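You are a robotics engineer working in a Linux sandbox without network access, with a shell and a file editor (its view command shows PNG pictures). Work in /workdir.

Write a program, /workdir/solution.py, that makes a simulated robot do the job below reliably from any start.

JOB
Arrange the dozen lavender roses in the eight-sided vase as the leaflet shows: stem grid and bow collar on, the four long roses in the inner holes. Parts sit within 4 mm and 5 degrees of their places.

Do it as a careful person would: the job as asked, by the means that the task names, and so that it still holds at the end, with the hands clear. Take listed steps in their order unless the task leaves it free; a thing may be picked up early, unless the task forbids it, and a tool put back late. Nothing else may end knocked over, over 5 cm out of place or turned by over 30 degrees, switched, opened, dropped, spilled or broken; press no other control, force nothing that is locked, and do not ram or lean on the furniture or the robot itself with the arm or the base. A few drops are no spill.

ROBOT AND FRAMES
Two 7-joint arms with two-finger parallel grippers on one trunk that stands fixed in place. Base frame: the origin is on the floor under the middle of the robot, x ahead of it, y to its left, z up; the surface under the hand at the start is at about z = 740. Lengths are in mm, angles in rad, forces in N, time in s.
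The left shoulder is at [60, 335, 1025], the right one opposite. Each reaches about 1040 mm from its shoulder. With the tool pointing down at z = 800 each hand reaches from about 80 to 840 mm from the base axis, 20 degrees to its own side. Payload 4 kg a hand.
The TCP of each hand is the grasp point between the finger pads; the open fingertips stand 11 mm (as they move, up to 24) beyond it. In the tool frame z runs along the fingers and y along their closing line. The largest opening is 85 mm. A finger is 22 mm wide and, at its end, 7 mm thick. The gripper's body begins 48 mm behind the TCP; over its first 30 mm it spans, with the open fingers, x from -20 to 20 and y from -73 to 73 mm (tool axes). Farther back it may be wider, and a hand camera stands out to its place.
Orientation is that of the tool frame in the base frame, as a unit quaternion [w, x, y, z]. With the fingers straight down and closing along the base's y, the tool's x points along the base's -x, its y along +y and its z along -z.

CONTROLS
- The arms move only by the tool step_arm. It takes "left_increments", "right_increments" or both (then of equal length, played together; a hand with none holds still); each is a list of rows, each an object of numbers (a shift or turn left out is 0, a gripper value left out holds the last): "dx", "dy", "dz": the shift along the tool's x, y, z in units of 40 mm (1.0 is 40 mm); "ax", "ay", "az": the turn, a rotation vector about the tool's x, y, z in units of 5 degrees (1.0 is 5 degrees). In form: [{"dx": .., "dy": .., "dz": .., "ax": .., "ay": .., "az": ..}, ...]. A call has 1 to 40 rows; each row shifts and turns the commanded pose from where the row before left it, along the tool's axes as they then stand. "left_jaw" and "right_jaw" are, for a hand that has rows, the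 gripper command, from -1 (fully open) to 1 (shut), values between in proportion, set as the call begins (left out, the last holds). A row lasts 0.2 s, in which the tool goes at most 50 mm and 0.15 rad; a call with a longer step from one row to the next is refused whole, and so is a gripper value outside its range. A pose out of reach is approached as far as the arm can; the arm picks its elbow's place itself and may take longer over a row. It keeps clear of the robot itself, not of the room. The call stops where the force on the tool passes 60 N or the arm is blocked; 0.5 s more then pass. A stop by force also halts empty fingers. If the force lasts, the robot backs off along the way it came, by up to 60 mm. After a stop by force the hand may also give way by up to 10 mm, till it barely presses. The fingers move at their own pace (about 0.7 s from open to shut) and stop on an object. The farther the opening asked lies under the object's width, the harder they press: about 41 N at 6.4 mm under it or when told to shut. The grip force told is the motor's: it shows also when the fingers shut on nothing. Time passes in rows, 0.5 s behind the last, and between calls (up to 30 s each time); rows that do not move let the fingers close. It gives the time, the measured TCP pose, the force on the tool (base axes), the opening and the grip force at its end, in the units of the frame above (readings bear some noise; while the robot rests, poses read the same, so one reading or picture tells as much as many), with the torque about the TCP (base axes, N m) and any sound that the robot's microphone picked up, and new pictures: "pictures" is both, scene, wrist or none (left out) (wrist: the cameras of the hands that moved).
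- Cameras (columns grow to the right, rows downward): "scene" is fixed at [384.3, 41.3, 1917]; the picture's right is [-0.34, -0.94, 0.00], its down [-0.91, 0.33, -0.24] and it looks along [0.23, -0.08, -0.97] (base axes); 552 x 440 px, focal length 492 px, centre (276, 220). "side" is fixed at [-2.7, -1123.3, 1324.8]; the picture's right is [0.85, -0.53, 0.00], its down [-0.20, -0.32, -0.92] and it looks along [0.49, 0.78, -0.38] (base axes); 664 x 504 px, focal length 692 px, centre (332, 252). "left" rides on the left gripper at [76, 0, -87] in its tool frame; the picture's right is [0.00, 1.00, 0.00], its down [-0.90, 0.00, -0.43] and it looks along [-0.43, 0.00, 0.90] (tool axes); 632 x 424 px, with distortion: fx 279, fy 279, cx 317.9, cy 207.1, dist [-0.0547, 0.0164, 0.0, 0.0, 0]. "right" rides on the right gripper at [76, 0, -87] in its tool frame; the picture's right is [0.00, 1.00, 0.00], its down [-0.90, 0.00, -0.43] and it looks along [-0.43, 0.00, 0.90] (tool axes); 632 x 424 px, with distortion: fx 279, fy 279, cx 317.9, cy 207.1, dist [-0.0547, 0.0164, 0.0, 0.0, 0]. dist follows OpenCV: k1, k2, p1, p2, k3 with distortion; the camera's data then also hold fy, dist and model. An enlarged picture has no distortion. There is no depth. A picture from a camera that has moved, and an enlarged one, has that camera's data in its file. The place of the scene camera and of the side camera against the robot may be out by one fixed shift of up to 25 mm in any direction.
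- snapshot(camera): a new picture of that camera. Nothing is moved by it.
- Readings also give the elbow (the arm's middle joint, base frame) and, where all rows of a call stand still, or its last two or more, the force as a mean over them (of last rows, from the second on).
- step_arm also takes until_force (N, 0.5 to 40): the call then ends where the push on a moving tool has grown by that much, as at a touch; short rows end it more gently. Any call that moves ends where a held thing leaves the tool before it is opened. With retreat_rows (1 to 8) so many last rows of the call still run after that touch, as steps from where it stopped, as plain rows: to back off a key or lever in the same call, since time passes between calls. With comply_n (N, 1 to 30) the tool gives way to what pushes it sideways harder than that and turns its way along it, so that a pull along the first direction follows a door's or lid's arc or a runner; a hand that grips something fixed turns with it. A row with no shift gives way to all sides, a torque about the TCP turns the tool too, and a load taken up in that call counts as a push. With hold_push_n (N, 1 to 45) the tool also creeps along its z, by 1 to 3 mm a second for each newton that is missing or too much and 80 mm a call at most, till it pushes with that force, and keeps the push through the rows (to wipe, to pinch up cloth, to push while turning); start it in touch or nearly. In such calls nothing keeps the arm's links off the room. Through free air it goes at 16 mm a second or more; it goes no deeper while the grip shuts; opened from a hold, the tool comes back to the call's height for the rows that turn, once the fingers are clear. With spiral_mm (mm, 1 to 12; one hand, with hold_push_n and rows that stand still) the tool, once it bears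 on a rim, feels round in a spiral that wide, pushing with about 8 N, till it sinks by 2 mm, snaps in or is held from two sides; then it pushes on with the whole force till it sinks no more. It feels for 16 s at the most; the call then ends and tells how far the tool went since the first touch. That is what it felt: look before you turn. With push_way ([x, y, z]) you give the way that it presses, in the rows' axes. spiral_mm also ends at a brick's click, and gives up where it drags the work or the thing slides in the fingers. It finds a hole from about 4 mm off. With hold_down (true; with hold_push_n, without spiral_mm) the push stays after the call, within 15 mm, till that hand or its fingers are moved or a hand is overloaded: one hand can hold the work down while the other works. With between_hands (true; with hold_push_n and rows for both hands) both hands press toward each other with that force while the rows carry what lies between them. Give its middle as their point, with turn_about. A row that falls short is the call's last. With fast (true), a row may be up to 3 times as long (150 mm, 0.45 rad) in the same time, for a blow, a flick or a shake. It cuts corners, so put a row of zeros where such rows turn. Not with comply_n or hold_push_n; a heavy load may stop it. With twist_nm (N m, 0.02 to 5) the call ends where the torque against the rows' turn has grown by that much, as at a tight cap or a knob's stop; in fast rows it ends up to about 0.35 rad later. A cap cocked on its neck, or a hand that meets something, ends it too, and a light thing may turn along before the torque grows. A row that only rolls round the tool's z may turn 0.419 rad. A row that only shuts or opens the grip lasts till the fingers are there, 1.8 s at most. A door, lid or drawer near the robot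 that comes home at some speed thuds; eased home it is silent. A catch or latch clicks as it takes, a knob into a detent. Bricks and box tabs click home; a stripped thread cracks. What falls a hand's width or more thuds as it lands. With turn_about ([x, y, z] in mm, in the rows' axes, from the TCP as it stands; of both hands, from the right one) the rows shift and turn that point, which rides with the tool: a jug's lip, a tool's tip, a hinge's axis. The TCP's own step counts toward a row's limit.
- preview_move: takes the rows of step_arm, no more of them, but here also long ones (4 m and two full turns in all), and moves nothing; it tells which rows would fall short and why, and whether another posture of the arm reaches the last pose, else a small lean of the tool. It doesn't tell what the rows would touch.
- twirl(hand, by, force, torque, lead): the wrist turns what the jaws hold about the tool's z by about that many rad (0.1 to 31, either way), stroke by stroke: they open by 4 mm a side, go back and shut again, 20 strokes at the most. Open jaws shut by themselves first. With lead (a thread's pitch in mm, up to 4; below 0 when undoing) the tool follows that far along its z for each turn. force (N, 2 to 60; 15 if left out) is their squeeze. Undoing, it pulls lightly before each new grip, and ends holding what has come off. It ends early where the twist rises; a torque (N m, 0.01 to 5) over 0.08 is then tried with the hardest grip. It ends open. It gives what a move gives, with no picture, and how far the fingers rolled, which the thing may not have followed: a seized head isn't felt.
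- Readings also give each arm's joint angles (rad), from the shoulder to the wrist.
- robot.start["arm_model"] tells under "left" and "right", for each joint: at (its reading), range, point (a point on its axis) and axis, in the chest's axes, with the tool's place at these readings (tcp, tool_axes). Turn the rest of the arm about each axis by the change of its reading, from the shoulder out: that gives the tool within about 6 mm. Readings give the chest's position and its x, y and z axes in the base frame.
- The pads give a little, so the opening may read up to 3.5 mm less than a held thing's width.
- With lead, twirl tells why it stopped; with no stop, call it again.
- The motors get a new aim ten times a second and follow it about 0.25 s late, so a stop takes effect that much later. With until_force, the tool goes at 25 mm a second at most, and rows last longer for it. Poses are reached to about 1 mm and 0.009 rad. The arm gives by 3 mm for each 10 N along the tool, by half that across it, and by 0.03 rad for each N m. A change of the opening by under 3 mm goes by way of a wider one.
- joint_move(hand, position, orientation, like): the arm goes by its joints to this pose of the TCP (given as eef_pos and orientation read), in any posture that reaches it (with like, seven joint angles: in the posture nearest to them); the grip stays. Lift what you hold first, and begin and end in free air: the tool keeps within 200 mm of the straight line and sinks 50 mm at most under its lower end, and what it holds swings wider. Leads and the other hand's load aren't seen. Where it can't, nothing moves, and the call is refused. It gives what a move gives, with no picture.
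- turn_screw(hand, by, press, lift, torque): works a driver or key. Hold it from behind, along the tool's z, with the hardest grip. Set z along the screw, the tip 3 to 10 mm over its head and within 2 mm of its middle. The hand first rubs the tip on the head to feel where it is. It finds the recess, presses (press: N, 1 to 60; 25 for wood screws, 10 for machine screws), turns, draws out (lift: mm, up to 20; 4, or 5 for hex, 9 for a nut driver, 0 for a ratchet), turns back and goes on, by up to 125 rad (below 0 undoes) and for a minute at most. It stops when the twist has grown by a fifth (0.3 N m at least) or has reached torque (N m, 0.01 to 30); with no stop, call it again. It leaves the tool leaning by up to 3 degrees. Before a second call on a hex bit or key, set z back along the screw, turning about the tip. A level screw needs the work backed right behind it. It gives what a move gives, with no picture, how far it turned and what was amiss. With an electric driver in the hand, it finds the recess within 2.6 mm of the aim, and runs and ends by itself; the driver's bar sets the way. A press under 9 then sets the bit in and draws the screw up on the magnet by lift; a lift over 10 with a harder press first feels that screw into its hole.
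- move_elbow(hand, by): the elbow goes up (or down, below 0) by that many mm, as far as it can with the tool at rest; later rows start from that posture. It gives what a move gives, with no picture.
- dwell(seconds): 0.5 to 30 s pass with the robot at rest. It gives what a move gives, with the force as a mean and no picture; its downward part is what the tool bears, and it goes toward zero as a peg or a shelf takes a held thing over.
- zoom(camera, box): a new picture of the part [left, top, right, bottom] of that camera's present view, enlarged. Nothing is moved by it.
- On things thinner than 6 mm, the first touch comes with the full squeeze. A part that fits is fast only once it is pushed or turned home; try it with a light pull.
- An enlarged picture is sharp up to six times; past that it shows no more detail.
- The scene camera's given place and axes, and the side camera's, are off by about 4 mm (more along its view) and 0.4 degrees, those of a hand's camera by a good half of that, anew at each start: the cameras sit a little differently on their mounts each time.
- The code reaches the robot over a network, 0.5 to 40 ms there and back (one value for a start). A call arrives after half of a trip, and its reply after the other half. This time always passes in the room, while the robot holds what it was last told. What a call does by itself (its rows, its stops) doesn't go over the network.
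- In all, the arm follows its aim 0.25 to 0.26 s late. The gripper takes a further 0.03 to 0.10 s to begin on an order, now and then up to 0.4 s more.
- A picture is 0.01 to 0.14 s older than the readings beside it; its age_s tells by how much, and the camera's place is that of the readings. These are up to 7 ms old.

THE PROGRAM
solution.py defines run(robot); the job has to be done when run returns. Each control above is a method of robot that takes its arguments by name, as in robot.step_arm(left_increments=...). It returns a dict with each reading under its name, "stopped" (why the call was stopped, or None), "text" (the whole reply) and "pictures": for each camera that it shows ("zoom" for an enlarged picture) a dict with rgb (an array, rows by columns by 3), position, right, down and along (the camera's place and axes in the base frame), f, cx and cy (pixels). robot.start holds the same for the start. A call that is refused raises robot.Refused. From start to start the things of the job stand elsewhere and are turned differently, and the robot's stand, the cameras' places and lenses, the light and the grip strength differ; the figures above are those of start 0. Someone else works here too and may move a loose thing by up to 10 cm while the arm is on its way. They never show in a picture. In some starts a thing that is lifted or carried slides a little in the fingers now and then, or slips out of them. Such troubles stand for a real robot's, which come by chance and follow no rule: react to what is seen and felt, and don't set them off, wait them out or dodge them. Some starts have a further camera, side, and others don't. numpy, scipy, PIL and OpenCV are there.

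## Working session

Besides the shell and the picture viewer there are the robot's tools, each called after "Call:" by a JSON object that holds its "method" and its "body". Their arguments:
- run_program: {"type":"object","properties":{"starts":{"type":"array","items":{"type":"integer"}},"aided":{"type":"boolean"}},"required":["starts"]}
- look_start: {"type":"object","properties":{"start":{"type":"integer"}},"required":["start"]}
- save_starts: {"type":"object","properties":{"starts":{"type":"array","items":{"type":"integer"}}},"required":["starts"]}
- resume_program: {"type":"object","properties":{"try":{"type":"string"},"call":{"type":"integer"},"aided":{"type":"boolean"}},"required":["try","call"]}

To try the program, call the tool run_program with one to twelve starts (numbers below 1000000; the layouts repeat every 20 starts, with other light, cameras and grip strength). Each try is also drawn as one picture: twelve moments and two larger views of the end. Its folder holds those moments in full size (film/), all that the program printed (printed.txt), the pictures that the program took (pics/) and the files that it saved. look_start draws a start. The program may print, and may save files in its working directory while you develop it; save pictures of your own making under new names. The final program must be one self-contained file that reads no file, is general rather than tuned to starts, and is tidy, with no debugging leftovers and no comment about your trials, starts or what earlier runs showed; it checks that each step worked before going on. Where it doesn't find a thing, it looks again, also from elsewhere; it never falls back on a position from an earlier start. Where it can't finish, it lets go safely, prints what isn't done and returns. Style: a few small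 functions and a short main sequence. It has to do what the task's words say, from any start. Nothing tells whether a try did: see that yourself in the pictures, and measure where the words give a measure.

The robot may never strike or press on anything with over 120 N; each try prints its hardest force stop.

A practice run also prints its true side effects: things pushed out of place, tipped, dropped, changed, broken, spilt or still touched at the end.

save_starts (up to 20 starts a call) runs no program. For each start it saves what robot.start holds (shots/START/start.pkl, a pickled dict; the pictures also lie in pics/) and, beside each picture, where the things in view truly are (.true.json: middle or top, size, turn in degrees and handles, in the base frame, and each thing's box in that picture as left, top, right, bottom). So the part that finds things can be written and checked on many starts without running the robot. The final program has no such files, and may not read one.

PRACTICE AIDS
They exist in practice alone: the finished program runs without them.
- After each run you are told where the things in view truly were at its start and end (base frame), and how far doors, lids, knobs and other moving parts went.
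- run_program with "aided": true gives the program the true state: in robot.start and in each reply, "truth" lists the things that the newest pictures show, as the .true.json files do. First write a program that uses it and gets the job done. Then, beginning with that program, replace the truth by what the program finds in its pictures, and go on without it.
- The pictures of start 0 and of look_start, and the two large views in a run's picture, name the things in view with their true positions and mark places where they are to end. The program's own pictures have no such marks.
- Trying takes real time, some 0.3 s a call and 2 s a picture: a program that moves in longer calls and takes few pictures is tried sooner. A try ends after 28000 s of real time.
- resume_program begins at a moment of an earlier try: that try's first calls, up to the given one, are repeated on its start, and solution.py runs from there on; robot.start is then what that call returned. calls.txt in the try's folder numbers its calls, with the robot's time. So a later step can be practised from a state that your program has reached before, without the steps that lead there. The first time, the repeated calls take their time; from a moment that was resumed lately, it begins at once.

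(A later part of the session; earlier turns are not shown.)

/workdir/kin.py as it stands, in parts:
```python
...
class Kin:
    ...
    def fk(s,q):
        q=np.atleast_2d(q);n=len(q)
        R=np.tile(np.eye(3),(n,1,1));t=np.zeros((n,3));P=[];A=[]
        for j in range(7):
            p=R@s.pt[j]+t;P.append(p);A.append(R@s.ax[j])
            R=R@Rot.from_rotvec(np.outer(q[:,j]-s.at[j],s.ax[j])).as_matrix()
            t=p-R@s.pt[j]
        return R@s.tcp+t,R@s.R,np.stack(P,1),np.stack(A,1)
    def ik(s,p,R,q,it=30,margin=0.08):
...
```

```bash
cd /workdir
mkdir -p src; cat > src/a_head.py <<'E'
"""Arrange a dozen roses in the eight-sided vase: stem grid, bow collar, long roses, short roses.

Lengths are in mm. Angles are in degrees, joint angles and rotation vectors in rad.
A pose is a 4 x 4 matrix in the base frame.
"""
from dataclasses import dataclass
from itertools import product

import cv2
import numpy as np
from scipy.optimize import least_squares
from scipy.spatial.transform import Rotation

X, Y, Z = np.eye(3)
TABLE = 740.0
FINGERTIP = 24.0                # beyond the TCP, with the jaws nearly shut
STEM_RADIUS = 3.4
LONG, SHORT = 699.0, 499.0


class Setback(Exception):
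    """A step did not work out."""


# ---------------------------------------------------------------- geometry

def shift(offset):
    pose = np.eye(4)
    pose[:3, 3] = offset
    return pose


def turn(axis, degrees=np.degrees(1)):
    pose = np.eye(4)
    pose[:3, :3] = Rotation.from_rotvec(np.multiply(axis, np.radians(degrees))).as_matrix()
    return pose


def nudge(six):
    """The pose given by a shift and a rotation vector."""
    return shift(six[:3]) @ turn(six[3:])


def frame(origin, x, z):
    """The pose at origin with this x axis, and its z axis as near to z as can be."""
    pose = shift(origin)
    y = unit(np.cross(z, x))
    pose[:3, :3] = np.c_[unit(x), y, np.cross(unit(x), y)]
    return pose


def place(pose):
    return pose[..., :3, 3]


def carry(pose, points):
    return np.asarray(points) @ pose[:3, :3].T + place(pose)


def unit(vectors):
    return vectors / np.maximum(norm(vectors)[..., None], 1e-9)


def norm(vectors):
    return np.linalg.norm(vectors, axis=-1)


def bearing(vector):
    return np.degrees(np.arctan2(vector[1], vector[0]))


def lean(pose):
    return np.degrees(np.arccos(np.clip(pose[2, 2], -1, 1)))


def wrap(angle, period=360):
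    return (angle + period / 2) % period - period / 2


inverse = np.linalg.inv


E
cat > src/b_arm.py <<'E'
# ---------------------------------------------------------------- arms

DOWN = turn(Y, 180)
CAMERA = shift([76, 0, -87]) @ turn(Y, -25.5)
# Balls (x, y, z, radius) in the tool frame that cover wrist, cameras and gripper.
HAND = np.array([[0, 0, -250, 50], [0, 0, -195, 48], [0, 0, -145, 48], [55, 25, -160, 30],
                 [55, -25, -160, 30], [0, 0, -100, 44], [80, 0, -95, 32], [0, 40, -60, 30],
                 [0, -40, -60, 30], [0, 18, -22, 20], [0, -18, -22, 20], [0, 0, 5, 15]], float)
NO_LOAD = np.zeros((0, 4))


def gap_to_posts(balls, posts):
    """The least distance from balls (..., n, 4) to upright cylinders (x, y, radius, bottom, top)."""
    x, y, z, radius = np.moveaxis(balls.astype(np.float32), -1, 0)[..., None]
    px, py, girth, bottom, top = posts.astype(np.float32).T
    out, over = np.hypot(x - px, y - py) - girth, np.maximum(bottom - z, z - top)
    gap = np.hypot(np.maximum(out, 0), np.maximum(over, 0)) + np.minimum(np.maximum(out, over), 0)
    return (gap - radius).min((-1, -2))


def posts_around(balls):
    x, y, z, radius = balls.T
    return np.c_[x, y, radius, z - radius, z + radius]


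def carry_balls(pose, balls):
    return np.c_[carry(pose, balls[:, :3]), balls[:, 3]]


class Arm:
    """One arm: its readings, its kinematics and moves that keep clear of the room."""

    def __init__(self, cell, name):
        self.cell, self.name, self.side = cell, name, 1 if name == "left" else -1
        model, axes = cell.state["arm_model"][name], np.array(cell.state["chest axes"])
        chest = np.array(cell.state["chest position"])
        self.zero = np.array(model["at"])
        self.low, self.high = np.array(model["range"]).T + [[0.1], [-0.1]]
        self.points, self.axes = model["point"] @ axes + chest, unit(model["axis"] @ axes)
        tool = model["tool_axes"] @ axes
        self.tool = frame(model["tcp"] @ axes + chest, tool[0], tool[2])
        self.aim, self.load = self.pose, NO_LOAD
        self.random = np.random.default_rng(0)

    def reading(self, what):
        return np.array(self.cell.state[f"{self.name}_{what}"], float)

    @property
    def pose(self):
        spin = Rotation.from_quat(np.roll(self.reading("orientation"), -1))
        return shift(self.reading("eef_pos")) @ turn(spin.as_rotvec())

    @property
    def other(self):
        return self.cell.arms[-self.side]

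    def chain(self, postures):
        """Tool poses, joint places and joint axes for rows of joint angles."""
        moved = np.tile(np.eye(4), (len(postures), 1, 1))
        points, axes = [], []
        for point, axis, angle in zip(self.points, self.axes, (postures - self.zero).T):
            points.append(moved[:, :3, :3] @ point + place(moved))
            axes.append(moved[:, :3, :3] @ axis)
            moved[:, :3, :3] = moved[:, :3, :3] @ Rotation.from_rotvec(np.outer(angle, axis)).as_matrix()
            moved[:, :3, 3] = points[-1] - moved[:, :3, :3] @ point
        return moved @ self.tool, np.stack(points, 1), np.stack(axes, 1)

    def solve(self, pose, postures):
        """Draw each posture to the pose; also tell which ones got there."""
        for _ in range(25):
            tool, points, axes = self.chain(postures)
            twist = Rotation.from_matrix(pose[:3, :3] @ tool[:, :3, :3].transpose(0, 2, 1))
            miss = np.c_[(place(pose) - place(tool)) / 300, twist.as_rotvec()]
            slope = np.concatenate([np.cross(axes, place(tool)[:, None] - points) / 300, axes], 2)
            damped = slope.transpose(0, 2, 1) @ slope + 0.003 * np.eye(6)
            step = (slope @ np.linalg.solve(damped, miss[..., None]))[..., 0]
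            step /= np.maximum(1, 2 * np.abs(step).max(1))[:, None]
            postures = np.clip(postures + step, self.low, self.high)
        return postures, np.abs(miss).max(1) < 0.005

    def balls(self, postures):
        """Balls that cover upper arm (5), forearm (5), hand and load."""
        tool, points, _ = self.chain(postures)
        upper = np.linspace(points[:, 1], points[:, 3], 7, axis=1)[:, 2:]
        fore = np.linspace(points[:, 3], points[:, 5], 6, axis=1)[:, 1:]
        held = np.r_[HAND, self.load]
        hand = held[:, :3] @ tool[:, :3, :3].transpose(0, 2, 1) + place(tool)[:, None]
        radii = np.tile(np.r_[[58] * 5, [52] * 5, held[:, 3]], (len(postures), 1))
        return np.dstack([np.concatenate([upper, fore, hand], 1), radii])

    def posts(self):
        return posts_around(self.balls(self.reading("joint angles")[None])[0])

    def room(self, postures, posts):
        """How far each posture keeps from the posts, and the load from the arm's own links."""
        balls = self.balls(postures)
        links, load = balls[:, :10, None], balls[:, None, 10 + len(HAND):]
        own = norm(links[..., :3] - load[..., :3]) - links[..., 3] - load[..., 3]
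        return np.minimum(gap_to_posts(balls, posts), own.min((1, 2), initial=np.inf))

    def postures_for(self, poses, posts):
        """Postures at the first pose that lead on through the others, with their costs."""
        now = self.reading("joint angles")
        first, good = self.solve(poses[0], np.r_[[now], self.random.uniform(self.low, self.high, (160, 7))])
        first = last = first[good & (first[:, 1] > -0.2)]
        if not len(first):
            return []
        cost = 0.4 * norm(first - now)
        for pose in poses:
            postures, good = self.solve(pose, last)
            room = self.room(postures, posts)
            slack = np.minimum(postures - self.low, self.high - postures).min(1)
            slack = np.minimum(slack, np.abs(postures[:, 5]))
            cost += np.maximum(0, 50 - room) / 25 + 6 * np.maximum(0, 0.25 - slack)
            cost[~good | (room < 8) | (np.abs(postures - last).max(1) > 1.0)] = np.inf
            last = postures
        return [(cost[i], first[i]) for i in np.argsort(cost)[:3] if np.isfinite(cost[i])]

    def route(self, goal, posts):
        """A short clear way through joint space to the goal, or None."""
        now = self.reading("joint angles")
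        ends = np.array([now, goal])
        room_at_ends = self.room(ends, posts)

        def clear(postures):
            allowed = room_at_ends - 4 + 40 * np.abs(postures[:, None] - ends).max(2)
            return self.room(postures, posts) > np.minimum(allowed.min(1), 30)

        def passable(way):
            return all(clear(np.linspace(a, b, 2 + int(np.abs(a - b).max() / step))).all()
                       for step in (0.3, 0.04) for a, b in zip(way, way[1:]))

        for stops in (0, 1, 2):
            ways = np.tile(np.linspace(now, goal, stops + 2), (1 + 500 * stops, 1, 1))
            spread = self.random.uniform(0.1, 0.9, (len(ways), 1, 1))
            detours = ways[:, 1:-1] + spread * self.random.normal(size=ways[:, 1:-1].shape)
            ways[:, 1:-1] = np.clip(detours, self.low, self.high)
            for way in ways[np.argsort(norm(np.diff(ways, axis=1)).sum(1))]:
                if clear(way).all() and passable(way):
                    return way
        return None

    def follow(self, way, pose):
        """Go along a way through joint space and end exactly at the pose."""
        stops = np.concatenate([np.linspace(a, b, 2 + int(np.abs(a - b).max() / 1.1))[1:]
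                                for a, b in zip(way, way[1:])])
        for posture, aim in zip(stops, [*self.chain(stops)[0][:-1], pose]):
            orientation = np.roll(Rotation.from_matrix(aim[:3, :3]).as_quat(), 1)
            self.cell.state = self.cell.robot.joint_move(
                hand=self.name, position=place(aim).tolist(), orientation=orientation.tolist(), like=posture.tolist())
            self.aim = aim
            if self.cell.state["stopped"]:
                self.aim = self.pose
                raise Setback(self.cell.state["stopped"])

    def travel(self, choices):
        """Go to the best of the choices, each (cost, poses to pass in turn). Gives the poses chosen."""
        posts = np.r_[self.cell.posts(), self.other.posts()]
        ranked = []
        for price, poses in sorted(choices, key=lambda choice: choice[0]):
            if len(ranked) > 5 and price > ranked[0][0]:
                break
            ranked += [(price + cost, posture, poses) for cost, posture in self.postures_for(poses, posts)]
            ranked.sort(key=lambda entry: entry[0])
        for _, posture, poses in ranked[:8]:
            way = self.route(posture, np.r_[posts, [[0, 0, 3000, 0, TABLE + 60]]])
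            if way is not None:
                try:
                    self.follow(way, poses[0])
                    return poses
                except self.cell.robot.Refused:
                    continue
        raise Setback(f"the {self.name} arm finds no clear way")

    def step(self, rows, **options):
        self.cell.state = self.cell.robot.step_arm(**{f"{self.name}_increments": rows}, **options)

    def glide(self, pose, speed=100, touch=None):
        """Go straight to the pose. With touch (N), stop at that push and tell whether it came."""
        offset = place(pose) - place(self.aim)
        twist = Rotation.from_matrix((inverse(self.aim) @ pose)[:3, :3]).as_rotvec()
        count = int(np.clip(np.ceil(max(5 * norm(offset) / speed, norm(twist) / 0.08)), 1, 40))
        rows = []
        for i in range(count):
            axes = (self.aim @ turn(twist * i / count))[:3, :3]
            row = np.r_[offset @ axes / 40, np.degrees(twist) / 5] / count
            rows.append(dict(zip(("dx", "dy", "dz", "ax", "ay", "az"), row.tolist())))
        self.step(rows, **({"until_force": touch} if touch else {}))
        stopped = self.cell.state["stopped"]
        short = norm(place(self.pose) - place(pose)) > 8
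        self.aim = self.pose if stopped or short else pose
        if stopped and "as was asked" in stopped:
            return True
        if stopped or short:
            raise Setback(stopped or f"the {self.name} arm falls short")
        return False

    def jaws(self, width):
        """Set the opening; gives the opening reached."""
        self.step([{}], **{f"{self.name}_jaw": 1 - 2 * width / 85})
        return self.reading("gripper_width")


E
cat > exp1.py <<'E'
import time
np.set_printoptions(precision=2,suppress=True,linewidth=170)
class Cell:
    def __init__(s,robot):
        s.robot,s.state=robot,robot.start
        s.arms={1:Arm(s,'left'),-1:Arm(s,'right')}
        s.extra=np.zeros((0,5))
    def posts(s):
        return np.r_[[[450,40,84,0,975],[450+330+3000,40,3000,0,1020],[450+500+9000,0,9000,0,3000],[60,330,55,0,1050],[60,-330,55,0,1050],[-20,0,40,0,2500],[450,40+540+1000,1000,0,1020]],s.extra]
def rose_balls(L):
    return np.array([[x,0,0,8] for x in np.arange(0,L-150,30)]+[[x,0,0,27] for x in L-25-np.arange(4)*36],float)
def run(robot):
    c=Cell(robot);L,R=c.arms[1],c.arms[-1];t0=time.time()
    def rep(a,txt):
        print(txt,'t',c.state['time'],round(time.time()-t0),'p',place(a.pose),'F',a.reading('wrist_force'),'T',a.reading('ft_torque'),'w',a.reading('gripper_width'),a.reading('finger_force'),'q',a.reading('joint angles'),[l for l in c.state['text'].split('\n') if 'sound' in l or 'heard' in l])
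    def tr(n,cam='scene'):
        r=robot.snapshot(camera=cam)
        print('   ',[(t['name'][:5],t['centre'],t['yaw'],t['tilt'],t['foot_top_z']) for t in r['truth'] if t['name'].startswith(n) and t['centre'][2]>800])
    def look(a,target,az,tilt,d):
        a.travel([(abs(da)/30+abs(dt)/10,[shift(target)@turn(Z,az+da)@turn(Y,-tilt-dt)@DOWN@shift(-d*Z)@inverse(CAMERA)]) for da in(0,20,-20) for dt in(0,10,-10)])
    def zoom(a): robot.zoom(camera=a.name,box=[180,90,460,278])
    look(R,[450,40,950],40,65,330)
    g=shift([292,40,809])@turn(Z,-90)@DOWN
    L.travel([(0,[shift(100*Z)@g,g])]);L.jaws(40);L.glide(g);L.jaws(0);rep(L,'grid grip')
    L.glide(shift(230*Z)@g);rep(L,'lift');tr('stem')
    g=shift([450,40,1030])@turn(Z,-90)@DOWN
    L.glide(g);zoom(R)
    print(L.glide(shift(-75*Z)@g,25,8));rep(L,'down');L.jaws(40);L.glide(shift(30*Z)@g);tr(('stem','eight'));zoom(R)
    g=shift([630,40+74,771-15+24])@turn(Z,0)@DOWN
    g2=shift([450,40,230])@turn(Z,-157.5)@shift([-630,-40,0])@g
    L.travel([(0,[shift(100*Z)@g,g])]);L.jaws(32);robot.snapshot(camera='left');L.glide(shift(25*Z)@g);print(L.glide(g,25,5));L.jaws(0);rep(L,'collar grip')
    L.glide(shift(250*Z)@g);rep(L,'lift');tr('bow','left')
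    L.load=np.array([[75*np.cos(a),-74+75*np.sin(a),24,22] for a in np.arange(12)*np.pi/6])
    L.travel([(0,[shift(40*Z)@g2,g2])]);L.glide(g2);zoom(R);tr('bow','left')
    print(L.glide(shift(-60*Z)@g2,15,4));rep(L,'down');zoom(R);L.jaws(26);rep(L,'open');L.glide(shift(30*Z)@g2);tr(('bow','stem','eight'));zoom(R)
    top=shift([450,40,944])@turn(Z,-67.5)
    for (x,y,yaw,Ln,ang,r,tilt,phi) in [(596,412,180,LONG,135,24.2,3.4,80),(596,323,180,LONG,225,24.2,3.4,125),(474,158,0,SHORT,67.5,49.6,7.8,75),(474,218,0,SHORT,112.5,49.6,7.8,80),(474,278,0,SHORT,202.5,49.6,7.8,125),(474,368,0,SHORT,157.5,49.6,7.8,90)]:
        L.load=NO_LOAD
        rose=shift([x,y,754.5])@turn(Z,yaw)@turn(Y,-np.degrees(21.5/(Ln-25)))@shift(-Ln/2*X)
        ch=[]
        for s,roll in product((310,325),(0,10,-10)):
            p=carry(rose,s*X);g=shift(p)@turn(Z,yaw)@turn(X,180+roll)@shift(-(TABLE+3+abs(roll)*.3+24-p[2])*Z)
            ch.append((abs(roll)/10+(s-310)/50,[shift(130*Z)@g,g]))
        up,g=L.travel(ch);L.jaws(20);L.glide(shift(25*Z)@g);print(L.glide(g,25,5));L.jaws(0);rep(L,'rose grip')
        held=inverse(L.pose)@rose;held=frame(place(held)*[1,0,1],held[:3,0]*[1,0,1],-Z)
        L.glide(shift(30*Z)@g,40);L.glide(up);L.load=carry_balls(held,rose_balls(Ln))
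        hole=top@turn(Z,ang)@shift(r*X)@turn(Y,tilt);out=carry(turn(Z,phi),X)
        at=lambda h:frame(carry(hole,h*Z),hole[:3,2],out)@inverse(held)
        L.travel([(0,[shift(130*out)@at(40),at(40),at(-190)])]);rep(L,'entry')
        L.glide(at(40));fix=np.zeros(3)
        for h in (40,25,14,5):
            L.glide(shift(fix)@at(h),50)
            e=place(L.pose@held)-carry(hole,h*Z);print('  tip err',e);fix-=e*.8
        zoom(R)
        print(L.glide(shift(fix)@at(-30),25,5),place(inverse(hole)@L.pose@held))
        print(L.glide(at(-205),25,5),place(inverse(hole)@L.pose@held));rep(L,'in');tr(('long','short'))
        L.jaws(18);L.glide(shift(110*out)@L.aim);rep(L,'out');tr(('long','short','eight'))
        c.extra=np.r_[c.extra,posts_around(carry_balls(at(-190)@held,rose_balls(Ln)))]
    zoom(R)
E
cat src/a_head.py src/b_arm.py exp1.py > solution.py
```

```text
(no output)
```

Call:
{"method": "run_program", "body": {"starts": [5], "aided": true}}

```text
start 5: the program crashed; ended at 3 s after 1 calls; force stops 0; side effects: none; picture: runs/005_start5/film.png
truly, at the start (base frame, mm): eight-sided vase middle [450.0, 40.0, 840.0], turned -67.0 degrees; stem grid middle [292.0, 40.0, 774.0], turned -67.0 degrees; bow collar middle [630.0, 40.0, 755.0], turned 90.0 degrees; long lavender rose middle [596.0, 412.0, 754.0], turned 180.0 degrees; long lavender rose middle [596.0, 323.0, 754.0], turned 180.0 degrees; long lavender rose middle [596.0, -243.0, 754.0], turned 180.0 degrees; long lavender rose middle [596.0, -332.0, 754.0], turned 180.0 degrees; short lavender rose middle [474.0, 368.0, 754.0], turned 0.0 degrees; short lavender rose middle [474.0, 278.0, 754.0], turned 0.0 degrees; short lavender rose middle [474.0, 218.0,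 754.0], turned 0.0 degrees; short lavender rose middle [474.0, 158.0, 754.0], turned 0.0 degrees; short lavender rose middle [474.0, -78.0, 754.0], turned 0.0 degrees; short lavender rose middle [474.0, -138.0, 754.0], turned 0.0 degrees; short lavender rose middle [474.0, -198.0, 754.0], turned 0.0 degrees; short lavender rose middle [474.0, -288.0, 754.0], turned 0.0 degrees
truly, at the end (base frame, mm): eight-sided vase middle [450.0, 40.0, 840.0], turned -67.0 degrees; stem grid middle [292.0, 40.0, 774.0], turned -67.0 degrees; bow collar middle [630.0, 40.0, 755.0], turned 90.0 degrees; long lavender rose middle [596.0, 412.0, 754.0], turned 180.0 degrees; long lavender rose middle [596.0, 323.0, 754.0], turned 180.0 degrees; long lavender rose middle [596.0, -243.0, 754.0], turned 180.0 degrees; long lavender rose middle [596.0, -332.0, 754.0], turned 180.0 degrees; short lavender rose middle [474.0, 368.0, 754.0], turned 0.0 degrees; short lavender rose middle [474.0, 278.0, 754.0], turned 0.0 degrees; short lavender rose middle [474.0, 218.0, 754.0], turned 0.0 degrees; short lavender rose middle [474.0, 158.0, 754.0], turned 0.0 degrees; short lavender rose middle [474.0, -78.0, 754.0], turned 0.0 degrees; short lavender rose middle [474.0, -138.0, 754.0], turned 0.0 degrees; short lavender rose middle [474.0, -198.0, 754.0], turned 0.0 degrees; short lavender rose middle [474.0, -288.0, 754.0], turned 0.0 degrees
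Traceback (most recent call last):
  File "solution.py", line 309, in run
    L.travel([(0,[shift(100*Z)@g,g])]);L.jaws(40);L.glide(g);L.jaws(0);rep(L,'grid grip')
    ~~~~~~~~^^^^^^^^^^^^^^^^^^^^^^^^^^
  File "solution.py", line 255, in travel
    raise Setback(f"the {self.name} arm finds no clear way")
<run_path>.Setback: the left arm finds no clear way
```

```bash
cd /workdir; head -48 runs/005*/printed.txt | cut -c1-230
```

```text
Traceback (most recent call last):
  File "solution.py", line 309, in run
    L.travel([(0,[shift(100*Z)@g,g])]);L.jaws(40);L.glide(g);L.jaws(0);rep(L,'grid grip')
    ~~~~~~~~^^^^^^^^^^^^^^^^^^^^^^^^^^
  File "solution.py", line 255, in travel
    raise Setback(f"the {self.name} arm finds no clear way")
<run_path>.Setback: the left arm finds no clear way
```

```bash
cd /workdir; cat > mock.py <<'E'
import pickle,numpy as np
from kin import *
class Mock:
    class Refused(Exception): pass
    def __init__(s,n):
        s.start=pickle.load(open(f'shots/{n}/start.pkl','rb'));s.start['truth']=[]
        s.K={h:Kin(s.start,h) for h in('left','right')};s.st=dict(s.start)
    def set(s,h,q):
        p,R,_,_=s.K[h].fk(q);s.st=dict(s.st)
        s.st[h+'_eef_pos']=p[0];s.st[h+'_orientation']=Rot.from_matrix(R[0]).as_quat(scalar_first=True);s.st[h+'_joint angles']=q[0]
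    def joint_move(s,hand,position,orientation,like):
        q,ok=s.K[hand].ik(np.array(position),Rot.from_quat(orientation,scalar_first=True).as_matrix(),np.array(like))
        s.st['time']=round(s.st['time']+np.abs(q[0]-s.st[hand+'_joint angles']).max()*3+.6,1);s.set(hand,q);return s.st
    def step_arm(s,**k):
        for h in s.K:
            for r in k.get(h+'_increments',[]):
                q=np.array(s.st[h+'_joint angles']);p,R,_,_=s.K[h].fk(q)
                v=np.array([r.get(a,0) for a in('dx','dy','dz','ax','ay','az')])
                q,ok=s.K[h].ik(p[0]+R[0]@v[:3]*40,R[0]@Rot.from_rotvec(np.radians(v[3:]*5)).as_matrix(),q,it=4,margin=0.02);s.set(h,q);s.st['time']=round(s.st['time']+.2,1)
        return s.st
    def snapshot(s,**k): return s.st
    zoom=snapshot
E
sed -i 's/^    look(R,\[450,40,950\],40,65,330)/    look(R,[450,40,950],65,65,400)/' exp1.py; cat src/a_head.py src/b_arm.py exp1.py > solution.py
time python3 -c "
import mock,solution
solution.run(mock.Mock(5))" | grep -v -e 'tip err' -e '^ *\[\]' -e False | sed 's/F \[.*q /q /'
```

```text
Traceback (most recent call last):
  File "<string>", line 3, in <module>
    solution.run(mock.Mock(5))
    ~~~~~~~~~~~~^^^^^^^^^^^^^^
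  File "/workdir/solution.py", line 309, in run
    L.travel([(0,[shift(100*Z)@g,g])]);L.jaws(40);L.glide(g);L.jaws(0);rep(L,'grid grip')
    ~~~~~~~~^^^^^^^^^^^^^^^^^^^^^^^^^^
  File "/workdir/solution.py", line 255, in travel
    raise Setback(f"the {self.name} arm finds no clear way")
solution.Setback: the left arm finds no clear way

real	0m1.759s
user	0m1.898s
sys	0m0.057s
```

```bash
cd /workdir; python3 - <<'E'
import mock,solution
from solution import *
m=mock.Mock(5);c=Cell(m);L,R=c.arms[1],c.arms[-1]
R.travel([(0,[shift([450,40,950])@turn(Z,65)@turn(Y,-65)@DOWN@shift(-400*Z)@inverse(CAMERA)])]);print(place(R.pose))
for yaw in (-90,90,0,-45):
    g=shift([292,40,809])@turn(Z,yaw)@DOWN
    for p in (shift(100*Z)@g,g):
        q,ok=L.solve(p,L.random.uniform(L.low,L.high,(160,7)));q=q[ok]
        print(yaw,len(q),L.room(q,c.posts()).max(),L.room(q,R.posts()).max())
E
```

```text
[ 344.96 -185.25 1100.26]
-90 82 4.347404479980469 163.00360107421875
-90 60 4.920234680175781 160.5826873779297
90 67 4.520347595214844 125.458984375
90 80 4.1158447265625 160.5368194580078
0 66 37.441184997558594 162.93946838378906
0 76 26.201980590820312 160.5294952392578
-45 63 18.798370361328125 162.98007202148438
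-45 83 19.140762329101562 160.55599975585938
```

```bash
cd /workdir; sed -i 's/turn(Z,-90)@DOWN/turn(Z,-20)@DOWN/g' exp1.py; cat src/a_head.py src/b_arm.py exp1.py > solution.py
time python3 -c "
import mock,solution
solution.run(mock.Mock(5))" | grep -v -e 'tip err' -e '^ *\[\]' -e False | sed 's/F \[.*q /q /'
```

```text
grid grip t 20.3 1 p [292.  40. 809.] q [ 0.36  0.67 -0.76  2.06  0.73  0.7   1.88] []
lift t 22.7 1 p [ 292.   40. 1039.] q [ 0.07  0.34 -1.11  1.67  0.31  1.33  2.26] []
down t 27.3 1 p [450.  40. 955.] q [ 0.1   0.68 -0.94  1.48  0.56  1.27  2.39] []
collar grip t 33.5 2 p [630. 114. 780.] q [ 0.05  1.09 -0.71  1.16  0.7   1.12  2.36] []
lift t 36.1 2 p [ 630.  114. 1030.] q [ 0.12  0.88 -0.79  0.72  0.58  1.69  2.53] []Traceback (most recent call last):
  File "<string>", line 3, in <module>
    solution.run(mock.Mock(5))
    ~~~~~~~~~~~~^^^^^^^^^^^^^^
  File "/workdir/solution.py", line 319, in run
    L.travel([(0,[shift(40*Z)@g2,g2])]);L.glide(g2);zoom(R);tr('bow','left')
    ~~~~~~~~^^^^^^^^^^^^^^^^^^^^^^^^^^^
  File "/workdir/solution.py", line 255, in travel
    raise Setback(f"the {self.name} arm finds no clear way")
solution.Setback: the left arm finds no clear way

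real	0m1.928s
user	0m2.068s
sys	0m0.052s
```

```bash
cd /workdir; sed -i 's/\[shift(40\*Z)@g2,g2\]/[shift(40*Z)@g2]/' exp1.py; cat src/a_head.py src/b_arm.py exp1.py > solution.py
time python3 -c "
import mock,solution
solution.run(mock.Mock(5))" | grep -v -e 'tip err' -e '^ *\[\]' -e False | sed 's/F \[.*q /q /' | tail -n +6
```

```text
down t 54.1 2 p [478.32 -28.37 950.  ] q [ 0.53  0.68 -0.34  1.24  0.22  1.26 -1.26] []
open t 54.3 2 p [478.32 -28.37 950.  ] q [ 0.53  0.68 -0.34  1.24  0.22  1.26 -1.26] []
rose grip t 63.4 2 p [635.48 412.   767.  ] q [ 0.16  0.99  0.6   1.34 -0.6   0.99 -2.59] []Traceback (most recent call last):
  File "<string>", line 3, in <module>
    solution.run(mock.Mock(5))
    ~~~~~~~~~~~~^^^^^^^^^^^^^^
  File "/workdir/solution.py", line 334, in run
    L.travel([(0,[shift(130*out)@at(40),at(40),at(-190)])]);rep(L,'entry')
    ~~~~~~~~^^^^^^^^^^^^^^^^^^^^^^^^^^^^^^^^^^^^^^^^^^^^^^^
  File "/workdir/solution.py", line 255, in travel
    raise Setback(f"the {self.name} arm finds no clear way")
solution.Setback: the left arm finds no clear way

real	0m2.542s
user	0m2.666s
sys	0m0.048s
```

```bash
cd /workdir; python3 - <<'E'
s=open('src/b_arm.py').read()
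s=s.replace("""            room = self.room(postures, posts)
""","""            if pose is poses[0]:
                room = self.room(postures, posts)
            else:       # from here on, fingers and load are meant to meet the work
                room = gap_to_posts(self.balls(postures)[:, :10 + len(HAND) - 3], posts)
""")
open('src/b_arm.py','w').write(s)
E
cat src/a_head.py src/b_arm.py exp1.py > solution.py
time python3 -c "
import mock,solution
solution.run(mock.Mock(5))" | grep -v -e 'tip err' -e '^ *\[\]' -e False | sed 's/F \[.*q /q /' | tail -n +6
```

```text
down t 54.1 2 p [478.32 -28.37 950.  ] q [ 0.53  0.68 -0.34  1.24  0.22  1.26 -1.26] []
open t 54.3 2 p [478.32 -28.37 950.  ] q [ 0.53  0.68 -0.34  1.24  0.22  1.26 -1.26] []
rose grip t 63.4 2 p [635.48 412.   767.  ] q [ 0.16  0.99  0.6   1.34 -0.6   0.99 -2.59] []
entry t 77.8 2 p [ 492.16  223.11 1293.03] q [-0.88  0.76 -0.99  1.29  2.19 -1.67 -1.42] []
in t 89.0 2 p [ 464.03   81.66 1048.46] q [-0.65  1.04 -0.88  1.79  2.21 -1.16 -0.78] []
out t 90.4 2 p [ 483.13  189.99 1048.46] q [-0.79  1.06 -0.81  1.63  2.35 -1.41 -0.89] []Traceback (most recent call last):
  File "<string>", line 3, in <module>
    solution.run(mock.Mock(5))
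    ~~~~~~~~~~~~^^^^^^^^^^^^^^
  File "/workdir/solution.py", line 332, in run
    up,g=L.travel(ch);L.jaws(20);L.glide(shift(25*Z)@g);print(L.glide(g,25,5));L.jaws(0);rep(L,'rose grip')
         ~~~~~~~~^^^^
  File "/workdir/solution.py", line 258, in travel
    raise Setback(f"the {self.name} arm finds no clear way")
solution.Setback: the left arm finds no clear way

real	0m6.161s
user	0m6.317s
sys	0m0.043s
```

```bash
cd /workdir; cat > dbg.py <<'E'
import mock,solution
from solution import *
old=Arm.route
def route(self,goal,posts):
    w=old(self,goal,posts);now=self.reading('joint angles')
    print('route',self.name,now,goal,None if w is None else len(w),self.room(np.linspace(now,goal,12),posts).round())
    return w
Arm.route=route
solution.run(mock.Mock(5))
E
python3 dbg.py 2>&1 | grep ^route
```

```text
route right [ 0.02  0.39 -0.7   1.45  0.25  1.39  2.41] [-0.8   1.22 -2.59  2.09  1.01  1.54  2.6 ] None [47. 43. 39. 36. 32. 29. 27. 25. 23. 22. 22. 22.]
route right [ 0.02  0.39 -0.7   1.45  0.25  1.39  2.41] [-0.75  1.24 -2.62  2.09  1.03  1.6   2.56] None [47. 43. 39. 35. 32. 29. 27. 24. 23. 22. 22. 23.]
route right [ 0.02  0.39 -0.7   1.45  0.25  1.39  2.41] [-2.26  0.33 -2.33  2.09 -0.44  0.98 -1.87] 2 [47. 47. 48. 48. 48. 49. 49. 49. 49. 50. 50. 50.]
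route left [-0.37  0.47 -0.94  1.41  0.38  1.44  2.58] [ 0.2   0.51 -0.96  1.94  0.51  0.96  2.08] 3 [ 43.  43.  42.  36.  10. -10. -22. -20. -13.   5.  16.  35.]
route left [ 0.11  0.6  -0.99  1.24  0.49  1.54  2.47] [ 0.05  0.97 -0.76  1.07  0.63  1.32  2.42] 3 [36. 35. 33. 23.  8. -3.  8. 19. 24.  7. -0.  8.]
route left [ 0.12  0.88 -0.79  0.72  0.58  1.69  2.53] [ 0.54  0.62 -0.35  1.    0.2   1.54 -1.23] 3 [15. 24. 27. 28. 28. 27. 23. 22. 23. 25. 27. 29.]
route left [ 0.54  0.63 -0.35  1.03  0.2   1.51 -1.23] [ 0.18  0.83  0.67  1.22 -0.5   1.26 -2.66] 3 [35. 25.  6. -0. 18. 31. 30. 29. 28. 28. 27. 26.]
route left [ 0.18  0.83  0.67  1.22 -0.5   1.26 -2.66] [-0.88  0.76 -0.99  1.29  2.19 -1.67 -1.42] 3 [-149. -135. -168. -152.  -75.  -17.  -13.  -67.  -39.   29.   29.   29.]
route left [-0.79  1.06 -0.81  1.63  2.35 -1.41 -0.89] [ 0.29  0.79  0.56  1.24  2.72 -1.22  0.28] None [22. 22. 23. 23. 23. 24. 19. 11. 12. 24. 27. 28.]
route left [-0.79  1.06 -0.81  1.63  2.35 -1.41 -0.89] [ 0.47  0.91  1.    1.25  2.39 -1.35  0.48] None [ 22.  22.  22.  23.  23.   9. -10. -17. -11.   6.  24.  24.]
route left [-0.79  1.06 -0.81  1.63  2.35 -1.41 -0.89] [ 0.42  0.82  0.8   1.32  2.56 -1.25  0.4 ] None [22. 22. 23. 23. 23. 22.  4. -3.  0. 15. 26. 27.]
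route left [-0.79  1.06 -0.81  1.63  2.35 -1.41 -0.89] [ 0.52  0.98  1.16  1.26  2.27 -1.43  0.56] None [ 22.  22.  22.  22.  22.  -2. -21. -28. -21.  -1.  23.  23.]
route left [-0.79  1.06 -0.81  1.63  2.35 -1.41 -0.89] [ 0.49  0.88  0.98  1.32  2.42 -1.31  0.49] None [ 22.  22.  23.  23.  23.  10.  -9. -15. -10.   7.  25.  25.]
route left [-0.79  1.06 -0.81  1.63  2.35 -1.41 -0.89] [ 0.53  0.92  1.09  1.32  2.34 -1.36  0.54] None [ 22.  22.  22.  23.  23.   3. -16. -23. -16.   3.  24.  24.]
route left [-0.79  1.06 -0.81  1.63  2.35 -1.41 -0.89] [ 0.23  0.77  0.61  1.31  2.53 -1.27  0.46] None [22. 22. 23. 23. 24. 24. 25. 25. 26. 27. 27. 28.]
route left [-0.79  1.06 -0.81  1.63  2.35 -1.41 -0.89] [ 0.34  0.89  0.91  1.24  2.31 -1.41  0.57] None [22. 22. 22. 23. 23. 23. 16.  8. 10. 23. 24. 25.]
```

```bash
cd /workdir; sed -i 's/55,0,1050/55,0,930/g' exp1.py; cat src/a_head.py src/b_arm.py exp1.py > solution.py; python3 dbg.py 2>&1 | grep -e ^route -e Setback | cut -c1-170
```

```text
route right [ 0.02  0.39 -0.7   1.45  0.25  1.39  2.41] [-0.8   1.22 -2.59  2.09  1.01  1.54  2.6 ] 2 [ 92.  75.  68.  73.  83.  97. 110. 119. 126. 119. 112. 105.]
route left [-0.37  0.47 -0.94  1.41  0.38  1.44  2.58] [ 0.2   0.51 -0.96  1.94  0.51  0.96  2.08] 3 [120.  92.  63.  36.  10. -10. -22. -20. -13.   5.  16.  35.]
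route left [ 0.11  0.6  -0.99  1.24  0.49  1.54  2.47] [ 0.05  0.97 -0.76  1.07  0.63  1.32  2.42] 3 [65. 52. 38. 23.  8. -3.  8. 19. 24.  7. -0.  8.]
route left [ 0.12  0.88 -0.79  0.72  0.58  1.69  2.53] [ 0.54  0.62 -0.35  1.    0.2   1.54 -1.23] 3 [15. 24. 32. 32. 36. 27. 23. 22. 23. 25. 27. 29.]
route left [ 0.54  0.63 -0.35  1.03  0.2   1.51 -1.23] [ 0.18  0.83  0.67  1.22 -0.5   1.26 -2.66] 3 [45. 25.  6. -0. 18. 38. 63. 97. 95. 87. 81. 77.]
route left [ 0.18  0.83  0.67  1.22 -0.5   1.26 -2.66] [-0.96  0.93 -1.34  1.29  2.44 -1.5  -1.57] 3 [-149. -157. -154. -190. -143.  -64.  -51. -114.  -86.   32.   40.   
route left [-0.91  1.23 -1.11  1.63  2.59 -1.24 -1.1 ] [ 0.35  0.82  0.68  1.25  2.63 -1.25  0.33] 3 [ 21.  30.  29.  33.  25.  -6. -25. -31. -23.  -2.  32.  77.]
    raise Setback(f"the {self.name} arm finds no clear way")
solution.Setback: the left arm finds no clear way
```

```bash
cd /workdir; cat > dbg.py <<'E'
import mock,solution
from solution import *
old=Arm.postures_for
def pf(self,poses,posts):
    w=old(self,poses,posts)
    if not w:
        q=self.random.uniform(self.low,self.high,(160,7))
        for p in poses:
            q0=q;q,ok=self.solve(p,q);d=np.abs(q-q0).max(1)[ok];q=q[ok]
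            if len(q):
                b=self.balls(q);g=gap_to_posts(b[:,:,None],posts);i=g[:,:19].min(1).argmax()
                print('pf',place(p),len(q),self.room(q,posts).max(),d.min(),g[i].round())
            else: print('pf none');break
    return w
Arm.postures_for=pf
solution.run(mock.Mock(5))
E
python3 dbg.py 2>&1 | grep -A1 -e ^pf  | cut -c1-220
```

```text
pf [ 326.02  174.97 1293.13] 79 61.903770446777344 0.6899507180156026 [166. 205. 199. 196. 195. 221. 249. 284. 321. 276. 303. 282. 233. 273. 262. 193. 201. 183. 161. 149. 137. 122.  62.  73.  92. 115. 132. 133. 134. 136.
 123. 124. 125. 127. 129. 131. 138. 150. 225. 196. 169. 145.]
pf [ 400.58   68.48 1293.13] 67 0.9295654296875 0.3864209788506184 [ 89. 145. 160. 147. 140. 178. 213. 240. 245. 263. 207. 156. 108. 151. 134.  71.  80.  78.  33.  48.  20.  25.   1.  25.  27.  30.  32.  35.  37.  40.  4
  31.  32.  35.  37.  40.  42.  56.  78. 184. 149. 115.  82.]
pf none
Traceback (most recent call last):
```

```bash
cd /workdir; python3 - <<'E'
s=open('exp1.py').read()
s=s.replace("""        L.travel([(0,[shift(130*out)@at(40),at(40),at(-190)])]);rep(L,'entry')
""","""        ch=[]
        for phi in range(60,140,10):
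            out=carry(turn(Z,phi),X)
            ch.append((abs(wrap(phi-ang+67.5))/20,[shift(130*out)@at(40)]+[at(h) for h in(40,-20,-80,-140,-190)]))
        ps=L.travel(ch);out=(place(ps[0])-place(ps[1]))/130;rep(L,'entry %d'%bearing(out))
""")
open('exp1.py','w').write(s)
E
cat src/a_head.py src/b_arm.py exp1.py > solution.py
time python3 -c "
import mock,solution
solution.run(mock.Mock(5))" | grep -e entry -e 'rose grip' | sed 's/F \[.*q /q /'
```

```text
rose grip t 55.0 1 p [635.48 412.   767.  ] q [ 0.16  0.99  0.6   1.34 -0.6   0.99 -2.59] []
entry 70 t 71.4 1 p [ 516.37  216.62 1293.01] q [-0.74  1.05 -1.36  0.99 -0.59  1.69  1.44] []
rose grip t 91.2 1 p [635.48 323.   767.  ] q [-0.39  1.11 -0.85  1.33  0.86  1.09  2.57] []
Traceback (most recent call last):
  File "<string>", line 3, in <module>
    solution.run(mock.Mock(5))
    ~~~~~~~~~~~~^^^^^^^^^^^^^^
  File "/workdir/solution.py", line 341, in run
    ps=L.travel(ch);out=(place(ps[0])-place(ps[1]))/130;rep(L,'entry %d'%bearing(out))
  File "/workdir/solution.py", line 258, in travel
    raise Setback(f"the {self.name} arm finds no clear way")
solution.Setback: the left arm finds no clear way

real	0m2.139s
user	0m2.282s
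sys	0m0.054s
```

```bash
cd /workdir; sed -i 's/LONG,135,24.2,3.4,80),(596,323,180,LONG,225/LONG,225,24.2,3.4,80),(596,323,180,LONG,135/' exp1.py
cat src/a_head.py src/b_arm.py exp1.py > solution.py
time python3 -c "
import mock,solution
solution.run(mock.Mock(5))" | grep -e entry -e 'rose grip' | sed 's/F \[.*q /q /'
```

```text
rose grip t 55.0 1 p [635.48 412.   767.  ] q [ 0.16  0.99  0.6   1.34 -0.6   0.99 -2.59] []
entry 89 t 68.2 1 p [ 408.46  200.96 1293.51] q [-1.17  0.42 -0.97  1.73  1.99 -1.66 -1.13] []
rose grip t 88.9 1 p [635.48 323.   767.  ] q [ 0.34  0.99  0.64  1.37  2.51 -0.99  0.43] []
entry 79 t 97.3 2 p [ 492.16  223.11 1293.03] q [-0.88  0.76 -0.98  1.29  2.18 -1.68 -1.42] []
rose grip t 122.7 2 p [549.42 158.   767.  ] q [-0.1   1.   -0.8   1.57  0.83  0.95 -0.97] []
entry 70 t 132.3 3 p [ 596.7   170.69 1305.61] q [-0.4   1.16 -1.48  0.47 -0.36  1.81  1.11] []
rose grip t 155.2 3 p [534.44 218.   767.  ] q [ 0.05  0.8  -0.28  1.7   0.32  0.69 -0.5 ] []
entry 79 t 163.8 3 p [ 542.88  246.28 1290.12] q [-0.85  1.02 -1.3   1.08 -0.67  1.58  1.45] []
rose grip t 187.2 4 p [534.44 278.   767.  ] q [ 0.03  0.77 -0.12  1.74  0.14  0.64 -0.22] []
entry 89 t 197.1 4 p [ 381.39  248.4  1290.27] q [-1.45  0.7  -1.4   1.76 -0.93  1.48  1.93] []
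rose grip t 221.7 5 p [534.44 368.   767.  ] q [-0.    0.76  0.12  1.75 -0.14  0.64  0.21] []
entry 89 t 229.9 5 p [ 450.    276.82 1289.88] q [-1.18  0.67 -1.02  1.56 -1.04  1.66  1.89] []
real	0m5.637s
user	0m5.694s
sys	0m0.144s
```

Call:
{"method": "run_program", "body": {"starts": [5], "aided": true}}

```text
start 5: the program ran to its end; ended at 324 s after 183 calls; force stops 0; side effects: rr leaflet was pushed out of place; picture: runs/006_start5/film.png
truly, at the start (base frame, mm): eight-sided vase middle [450.0, 40.0, 840.0], turned -67.0 degrees; stem grid middle [292.0, 40.0, 774.0], turned -67.0 degrees; bow collar middle [630.0, 40.0, 755.0], turned 90.0 degrees; long lavender rose middle [596.0, 412.0, 754.0], turned 180.0 degrees; long lavender rose middle [596.0, 323.0, 754.0], turned 180.0 degrees; long lavender rose middle [596.0, -243.0, 754.0], turned 180.0 degrees; long lavender rose middle [596.0, -332.0, 754.0], turned 180.0 degrees; short lavender rose middle [474.0, 368.0, 754.0], turned 0.0 degrees; short lavender rose middle [474.0, 278.0, 754.0], turned 0.0 degrees; short lavender rose middle [474.0, 218.0, 754.0], turned 0.0 degrees; short lavender rose middle [474.0, 158.0, 754.0], turned 0.0 degrees; short lavender rose middle [474.0, -78.0, 754.0], turned 0.0 degrees; short lavender rose middle [474.0, -138.0, 754.0], turned 0.0 degrees; short lavender rose middle [474.0, -198.0, 754.0], turned 0.0 degrees; short lavender rose middle [474.0, -288.0, 754.0], turned 0.0 degrees
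truly, at the end (base frame, mm): eight-sided vase middle [450.0, 40.0, 840.0], turned -67.0 degrees; stem grid middle [450.0, 39.0, 938.0], turned -68.0 degrees; bow collar middle [442.0, 35.0, 933.0], turned -62.0 degrees; long lavender rose middle [485.0, 136.0, 762.0], turned 109.0 degrees; long lavender rose middle [658.0, -67.0, 788.0], turned -131.0 degrees; long lavender rose middle [611.0, -308.0, 754.0], turned 177.0 degrees; long lavender rose middle [596.0, -357.0, 754.0], turned 177.0 degrees; short lavender rose middle [525.0, 514.0, 754.0], turned -2.0 degrees; short lavender rose middle [576.0, 522.0, 764.0], turned 69.0 degrees; short lavender rose middle [468.0, 226.0, 754.0], turned 3.0 degrees; short lavender rose middle [733.0, 216.0, 754.0], turned -58.0 degrees; short lavender rose middle [476.0, -85.0, 754.0], turned -1.0 degrees; short lavender rose middle [474.0, -140.0, 754.0], turned -1.0 degrees; short lavender rose middle [473.0, -190.0, 754.0], turned -2.0 degrees; short lavender rose middle [480.0, -324.0, 755.0], turned 82.0 degrees
.0], -168.0, 44, [720.0, 1266.0])]
True
rose grip t 200.9 262 p [535.1 218.4 784.9] F [-0.1  0.5 -0.3] T [ 0.02  0.03 -0.01] w 0.1 16.9 q [ 0.06  0.77 -0.27  1.69  0.29  0.72 -0.48] []
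entry 79 t 211.3 272 p [ 545.6  264.2 1289.6] F [-0.5 -0.3  0.1] T [ 0.    0.03 -0.01] w 0.1 16.3 q [-0.84  0.99 -1.17  1.03 -0.76  1.67  1.48] []
  tip err [-1.45  0.28  0.61]
  tip err [ 0.09 -0.28 -0.59]
  tip err [-0.05 -0.72 -0.49]
  tip err [-0.29  0.14  0.62]
False [ -0.34  -0.4  -29.74]
False [   0.29    0.02 -207.3 ]
in t 226.4 285 p [ 500.5  113.3 1044.3] F [-0.1  0.1  0.5] T [0. 0. 0.] w 0.1 16.6 q [-0.74  1.23 -1.05  1.64 -0.71  1.14  2.1 ] []
    []
out t 229.2 288 p [ 519.9  222.8 1044.7] F [-0.3  0.1  0.2] T [0.   0.   0.02] w 18.1 0.1 q [-0.86  1.24 -1.    1.46 -0.61  1.41  2.  ] []
    [('eight', [450.0, 40.0, 840.0], -67.0, 0, [740.0, 940.0])]
False
rose grip t 242.6 302 p [534.2 278.3 766.9] F [-0.2 -0.2 -0.5] T [-0.03  0.   -0.03] w 0.0 16.7 q [ 0.07  0.77 -0.07  1.74  0.08  0.64 -0.18] []
entry 89 t 253.0 312 p [ 380.8  248.4 1289.7] F [ 1.   0.3 -0.4] T [0.01 0.   0.02] w 0.0 17.0 q [-1.46  0.86 -1.59  1.76 -0.78  1.31  1.79] []
  tip err [ 0.12 -0.67 -0.22]
  tip err [ 0.59 -2.03  0.03]
  tip err [-0.57 -0.68 -0.17]
  tip err [0.27 0.99 0.45]
False [ -0.06   0.74 -29.89]
False [  -0.53    2.01 -207.8 ]
in t 268.0 328 p [ 404.7   94.7 1044.4] F [0.3 0.8 0.2] T [0.02 0.05 0.01] w 0.0 17.3 q [-0.96  1.27 -1.24  2.15 -0.85  0.66  2.52] []
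    []
out t 270.8 332 p [ 404.8  204.8 1044.4] F [ 0.1 -0.1 -0.1] T [-0.01 -0.01 -0.03] w 18.0 0.1 q [-1.18  1.19 -1.14  2.02 -0.64  1.01  2.35] []
    [('eight', [450.0, 40.0, 840.0], -67.0, 0, [740.0, 940.0])]
False
rose grip t 285.4 342 p [534.5 368.3 766.6] F [-0.2 -0.2  0.5] T [0.03 0.01 0.02] w 0.4 16.6 q [-0.69  1.12 -1.13  1.73 -1.99 -1.11  2.31] []
entry 89 t 306.8 363 p [ 449.8  276.2 1289.5] F [-0.2  0.1 -0.2] T [0.01 0.   0.03] w 0.4 17.3 q [-1.27  0.85 -1.34  1.56  2.29 -1.45 -1.39] []
  tip err [ 2.71  0.51 -0.31]
  tip err [-0.57 -0.47 -0.85]
  tip err [ 0.13 -1.48  0.95]
  tip err [-0.57  0.75 -0.13]
False [ -0.75  -0.53 -29.76]
False [  -0.02    0.37 -206.69]
in t 321.6 377 p [ 448.4  113.3 1045.5] F [-0.3  0.9 -0.2] T [-0.05  0.01  0.03] w 0.4 16.7 q [-0.91  1.22 -1.11  2.    2.25 -0.86 -0.69] []
    []
out t 324.3 380 p [ 447.6  225.9 1047.3] F [-0.7 -0.1  0. ] T [0.02 0.03 0.03] w 17.9 0.0 q [-1.1   1.17 -1.03  1.87  2.43 -1.17 -0.84] []
    [('eight', [450.0, 40.0, 840.0], -67.0, 0, [740.0, 940.0])]
```

```bash
cd /workdir; head -42 runs/006*/printed.txt | sed 's/ q \[[^]]*\]//' | cut -c1-230
```

```text
grid grip t 13.8 12 p [291.2  40.3 809. ] F [-0.2  0.2  1. ] T [-0.04 -0.01  0.  ] w 16.9 20.9 []
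lift t 16.7 16 p [ 291.7   39.4 1039.6] F [ 0.2  0.1 -4.3] T [-0.01 -0.01  0.03] w 16.9 20.4 []
    [('stem ', [292.0, 39.0, 1005.0], -67.0, 0, [971.0, 1040.0])]
True
down t 22.1 26 p [450.4  39.6 973.1] F [-0.2  0.2 -3.4] T [-0.03  0.02 -0.05] w 16.9 20.5 []
    [('eight', [450.0, 40.0, 840.0], -67.0, 0, [740.0, 940.0]), ('stem ', [451.0, 39.0, 938.0], -67.0, 0, [904.0, 973.0])]
False
collar grip t 33.9 39 p [629.8 115.2 779.2] F [-0.2  0.6  0. ] T [ 0.02 -0.01  0.01] w 15.2 21.1 []
lift t 37.0 42 p [ 630.4  114.6 1029.7] F [-0.3 -0.3 -1.3] T [0.03 0.06 0.01] w 14.2 20.7 []
    [('bow c', [639.0, 42.0, 1009.0], 98.0, 3, [989.0, 1030.0])]
    [('bow c', [442.0, 35.0, 990.0], -60.0, 3, [968.0, 1011.0])]
True
down t 56.1 67 p [478.8 -28.4 970.3] F [ 0.5 -0.4  0.8] T [ 0.01 -0.01 -0.06] w 14.2 20.4 []
open t 57.0 69 p [478.7 -29.5 969.9] F [ 0.3  0.7 -0.4] T [ 0.   -0.03  0.01] w 26.5 0.1 []
    [('eight', [450.0, 40.0, 840.0], -67.0, 0, [740.0, 940.0]), ('stem ', [451.0, 39.0, 938.0], -67.0, 0, [904.0, 973.0]), ('bow c', [444.0, 35.0, 933.0], -59.0, 0, [918.0, 949.0])]
False
rose grip t 69.5 80 p [635.5 412.2 766.2] F [-0.4  0.6 -1. ] T [ 0.05 -0.04  0.02] w 6.2 19.8 []
entry 89 t 85.8 101 p [ 408.6  199.8 1293.4] F [-0.2 -0.2 -0.4] T [ 0.06 -0.01  0.  ] w 6.2 20.0 []
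  tip err [-0.28  0.4   0.19]
  tip err [ 0.17 -0.36 -1.07]
  tip err [-0.77 -0.53  0.51]
  tip err [ 0.8   0.29 -0.07]
False [ -0.14  -0.16 -30.75]
False [  -0.16    0.9  -206.95]
in t 101.0 119 p [ 422.3   63.7 1047. ] F [ 0.2  0.2 -1. ] T [ 0.08 -0.01  0.  ] w 6.2 20.1 []
    [('long ', [421.0, 31.0, 1078.0], 2.0, 34, [773.0, 1384.0])]
out t 103.6 124 p [ 421.7  173.5 1046.8] F [ 0.   0.6 -0.2] T [-0.01 -0.01 -0.04] w 17.8 0.1 []
    [('eight', [450.0, 40.0, 840.0], -67.0, 0, [740.0, 940.0]), ('long ', [373.0, 18.0, 973.0], -157.0, 128, [736.0, 1210.0])]
False
rose grip t 114.1 137 p [635.6 322.2 767.6] F [ 0.6 -0.3  0.5] T [ 0.   -0.02  0.  ] w 5.9 20.4 []
entry 79 t 124.1 151 p [ 492.5  223.5 1293. ] F [-0.6  0.6 -0.8] T [ 0.03  0.03 -0.02] w 6.5 19.9 ['heard: thud']
  tip err [-0.01 -1.79 -0.14]
  tip err [ 0.53  0.63 -0.07]
  tip err [-1.62  0.93 -0.49]
  tip err [-0.47 -0.45 -0.37]
False [  0.3   -0.7  -29.45]
False [   0.77   -0.45 -205.94]
in t 138.9 174 p [ 463.9   81.3 1047.5] F [0.9 0.8 0.2] T [ 0.19 -0.07 -0.04] w 6.5 19.6 []
    [('long ', [459.0, 51.0, 1084.0], -151.0, 27, [756.0, 1412.0])]
out t 141.5 179 p [ 483.5  190.2 1046.5] F [ 0.8 -0.2 -0.1] T [-0.02  0.04  0.01] w 17.9 0.0 []
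    [('eight', [450.0, 40.0, 840.0], -67.0, 0, [740.0, 940.0])]
False
```

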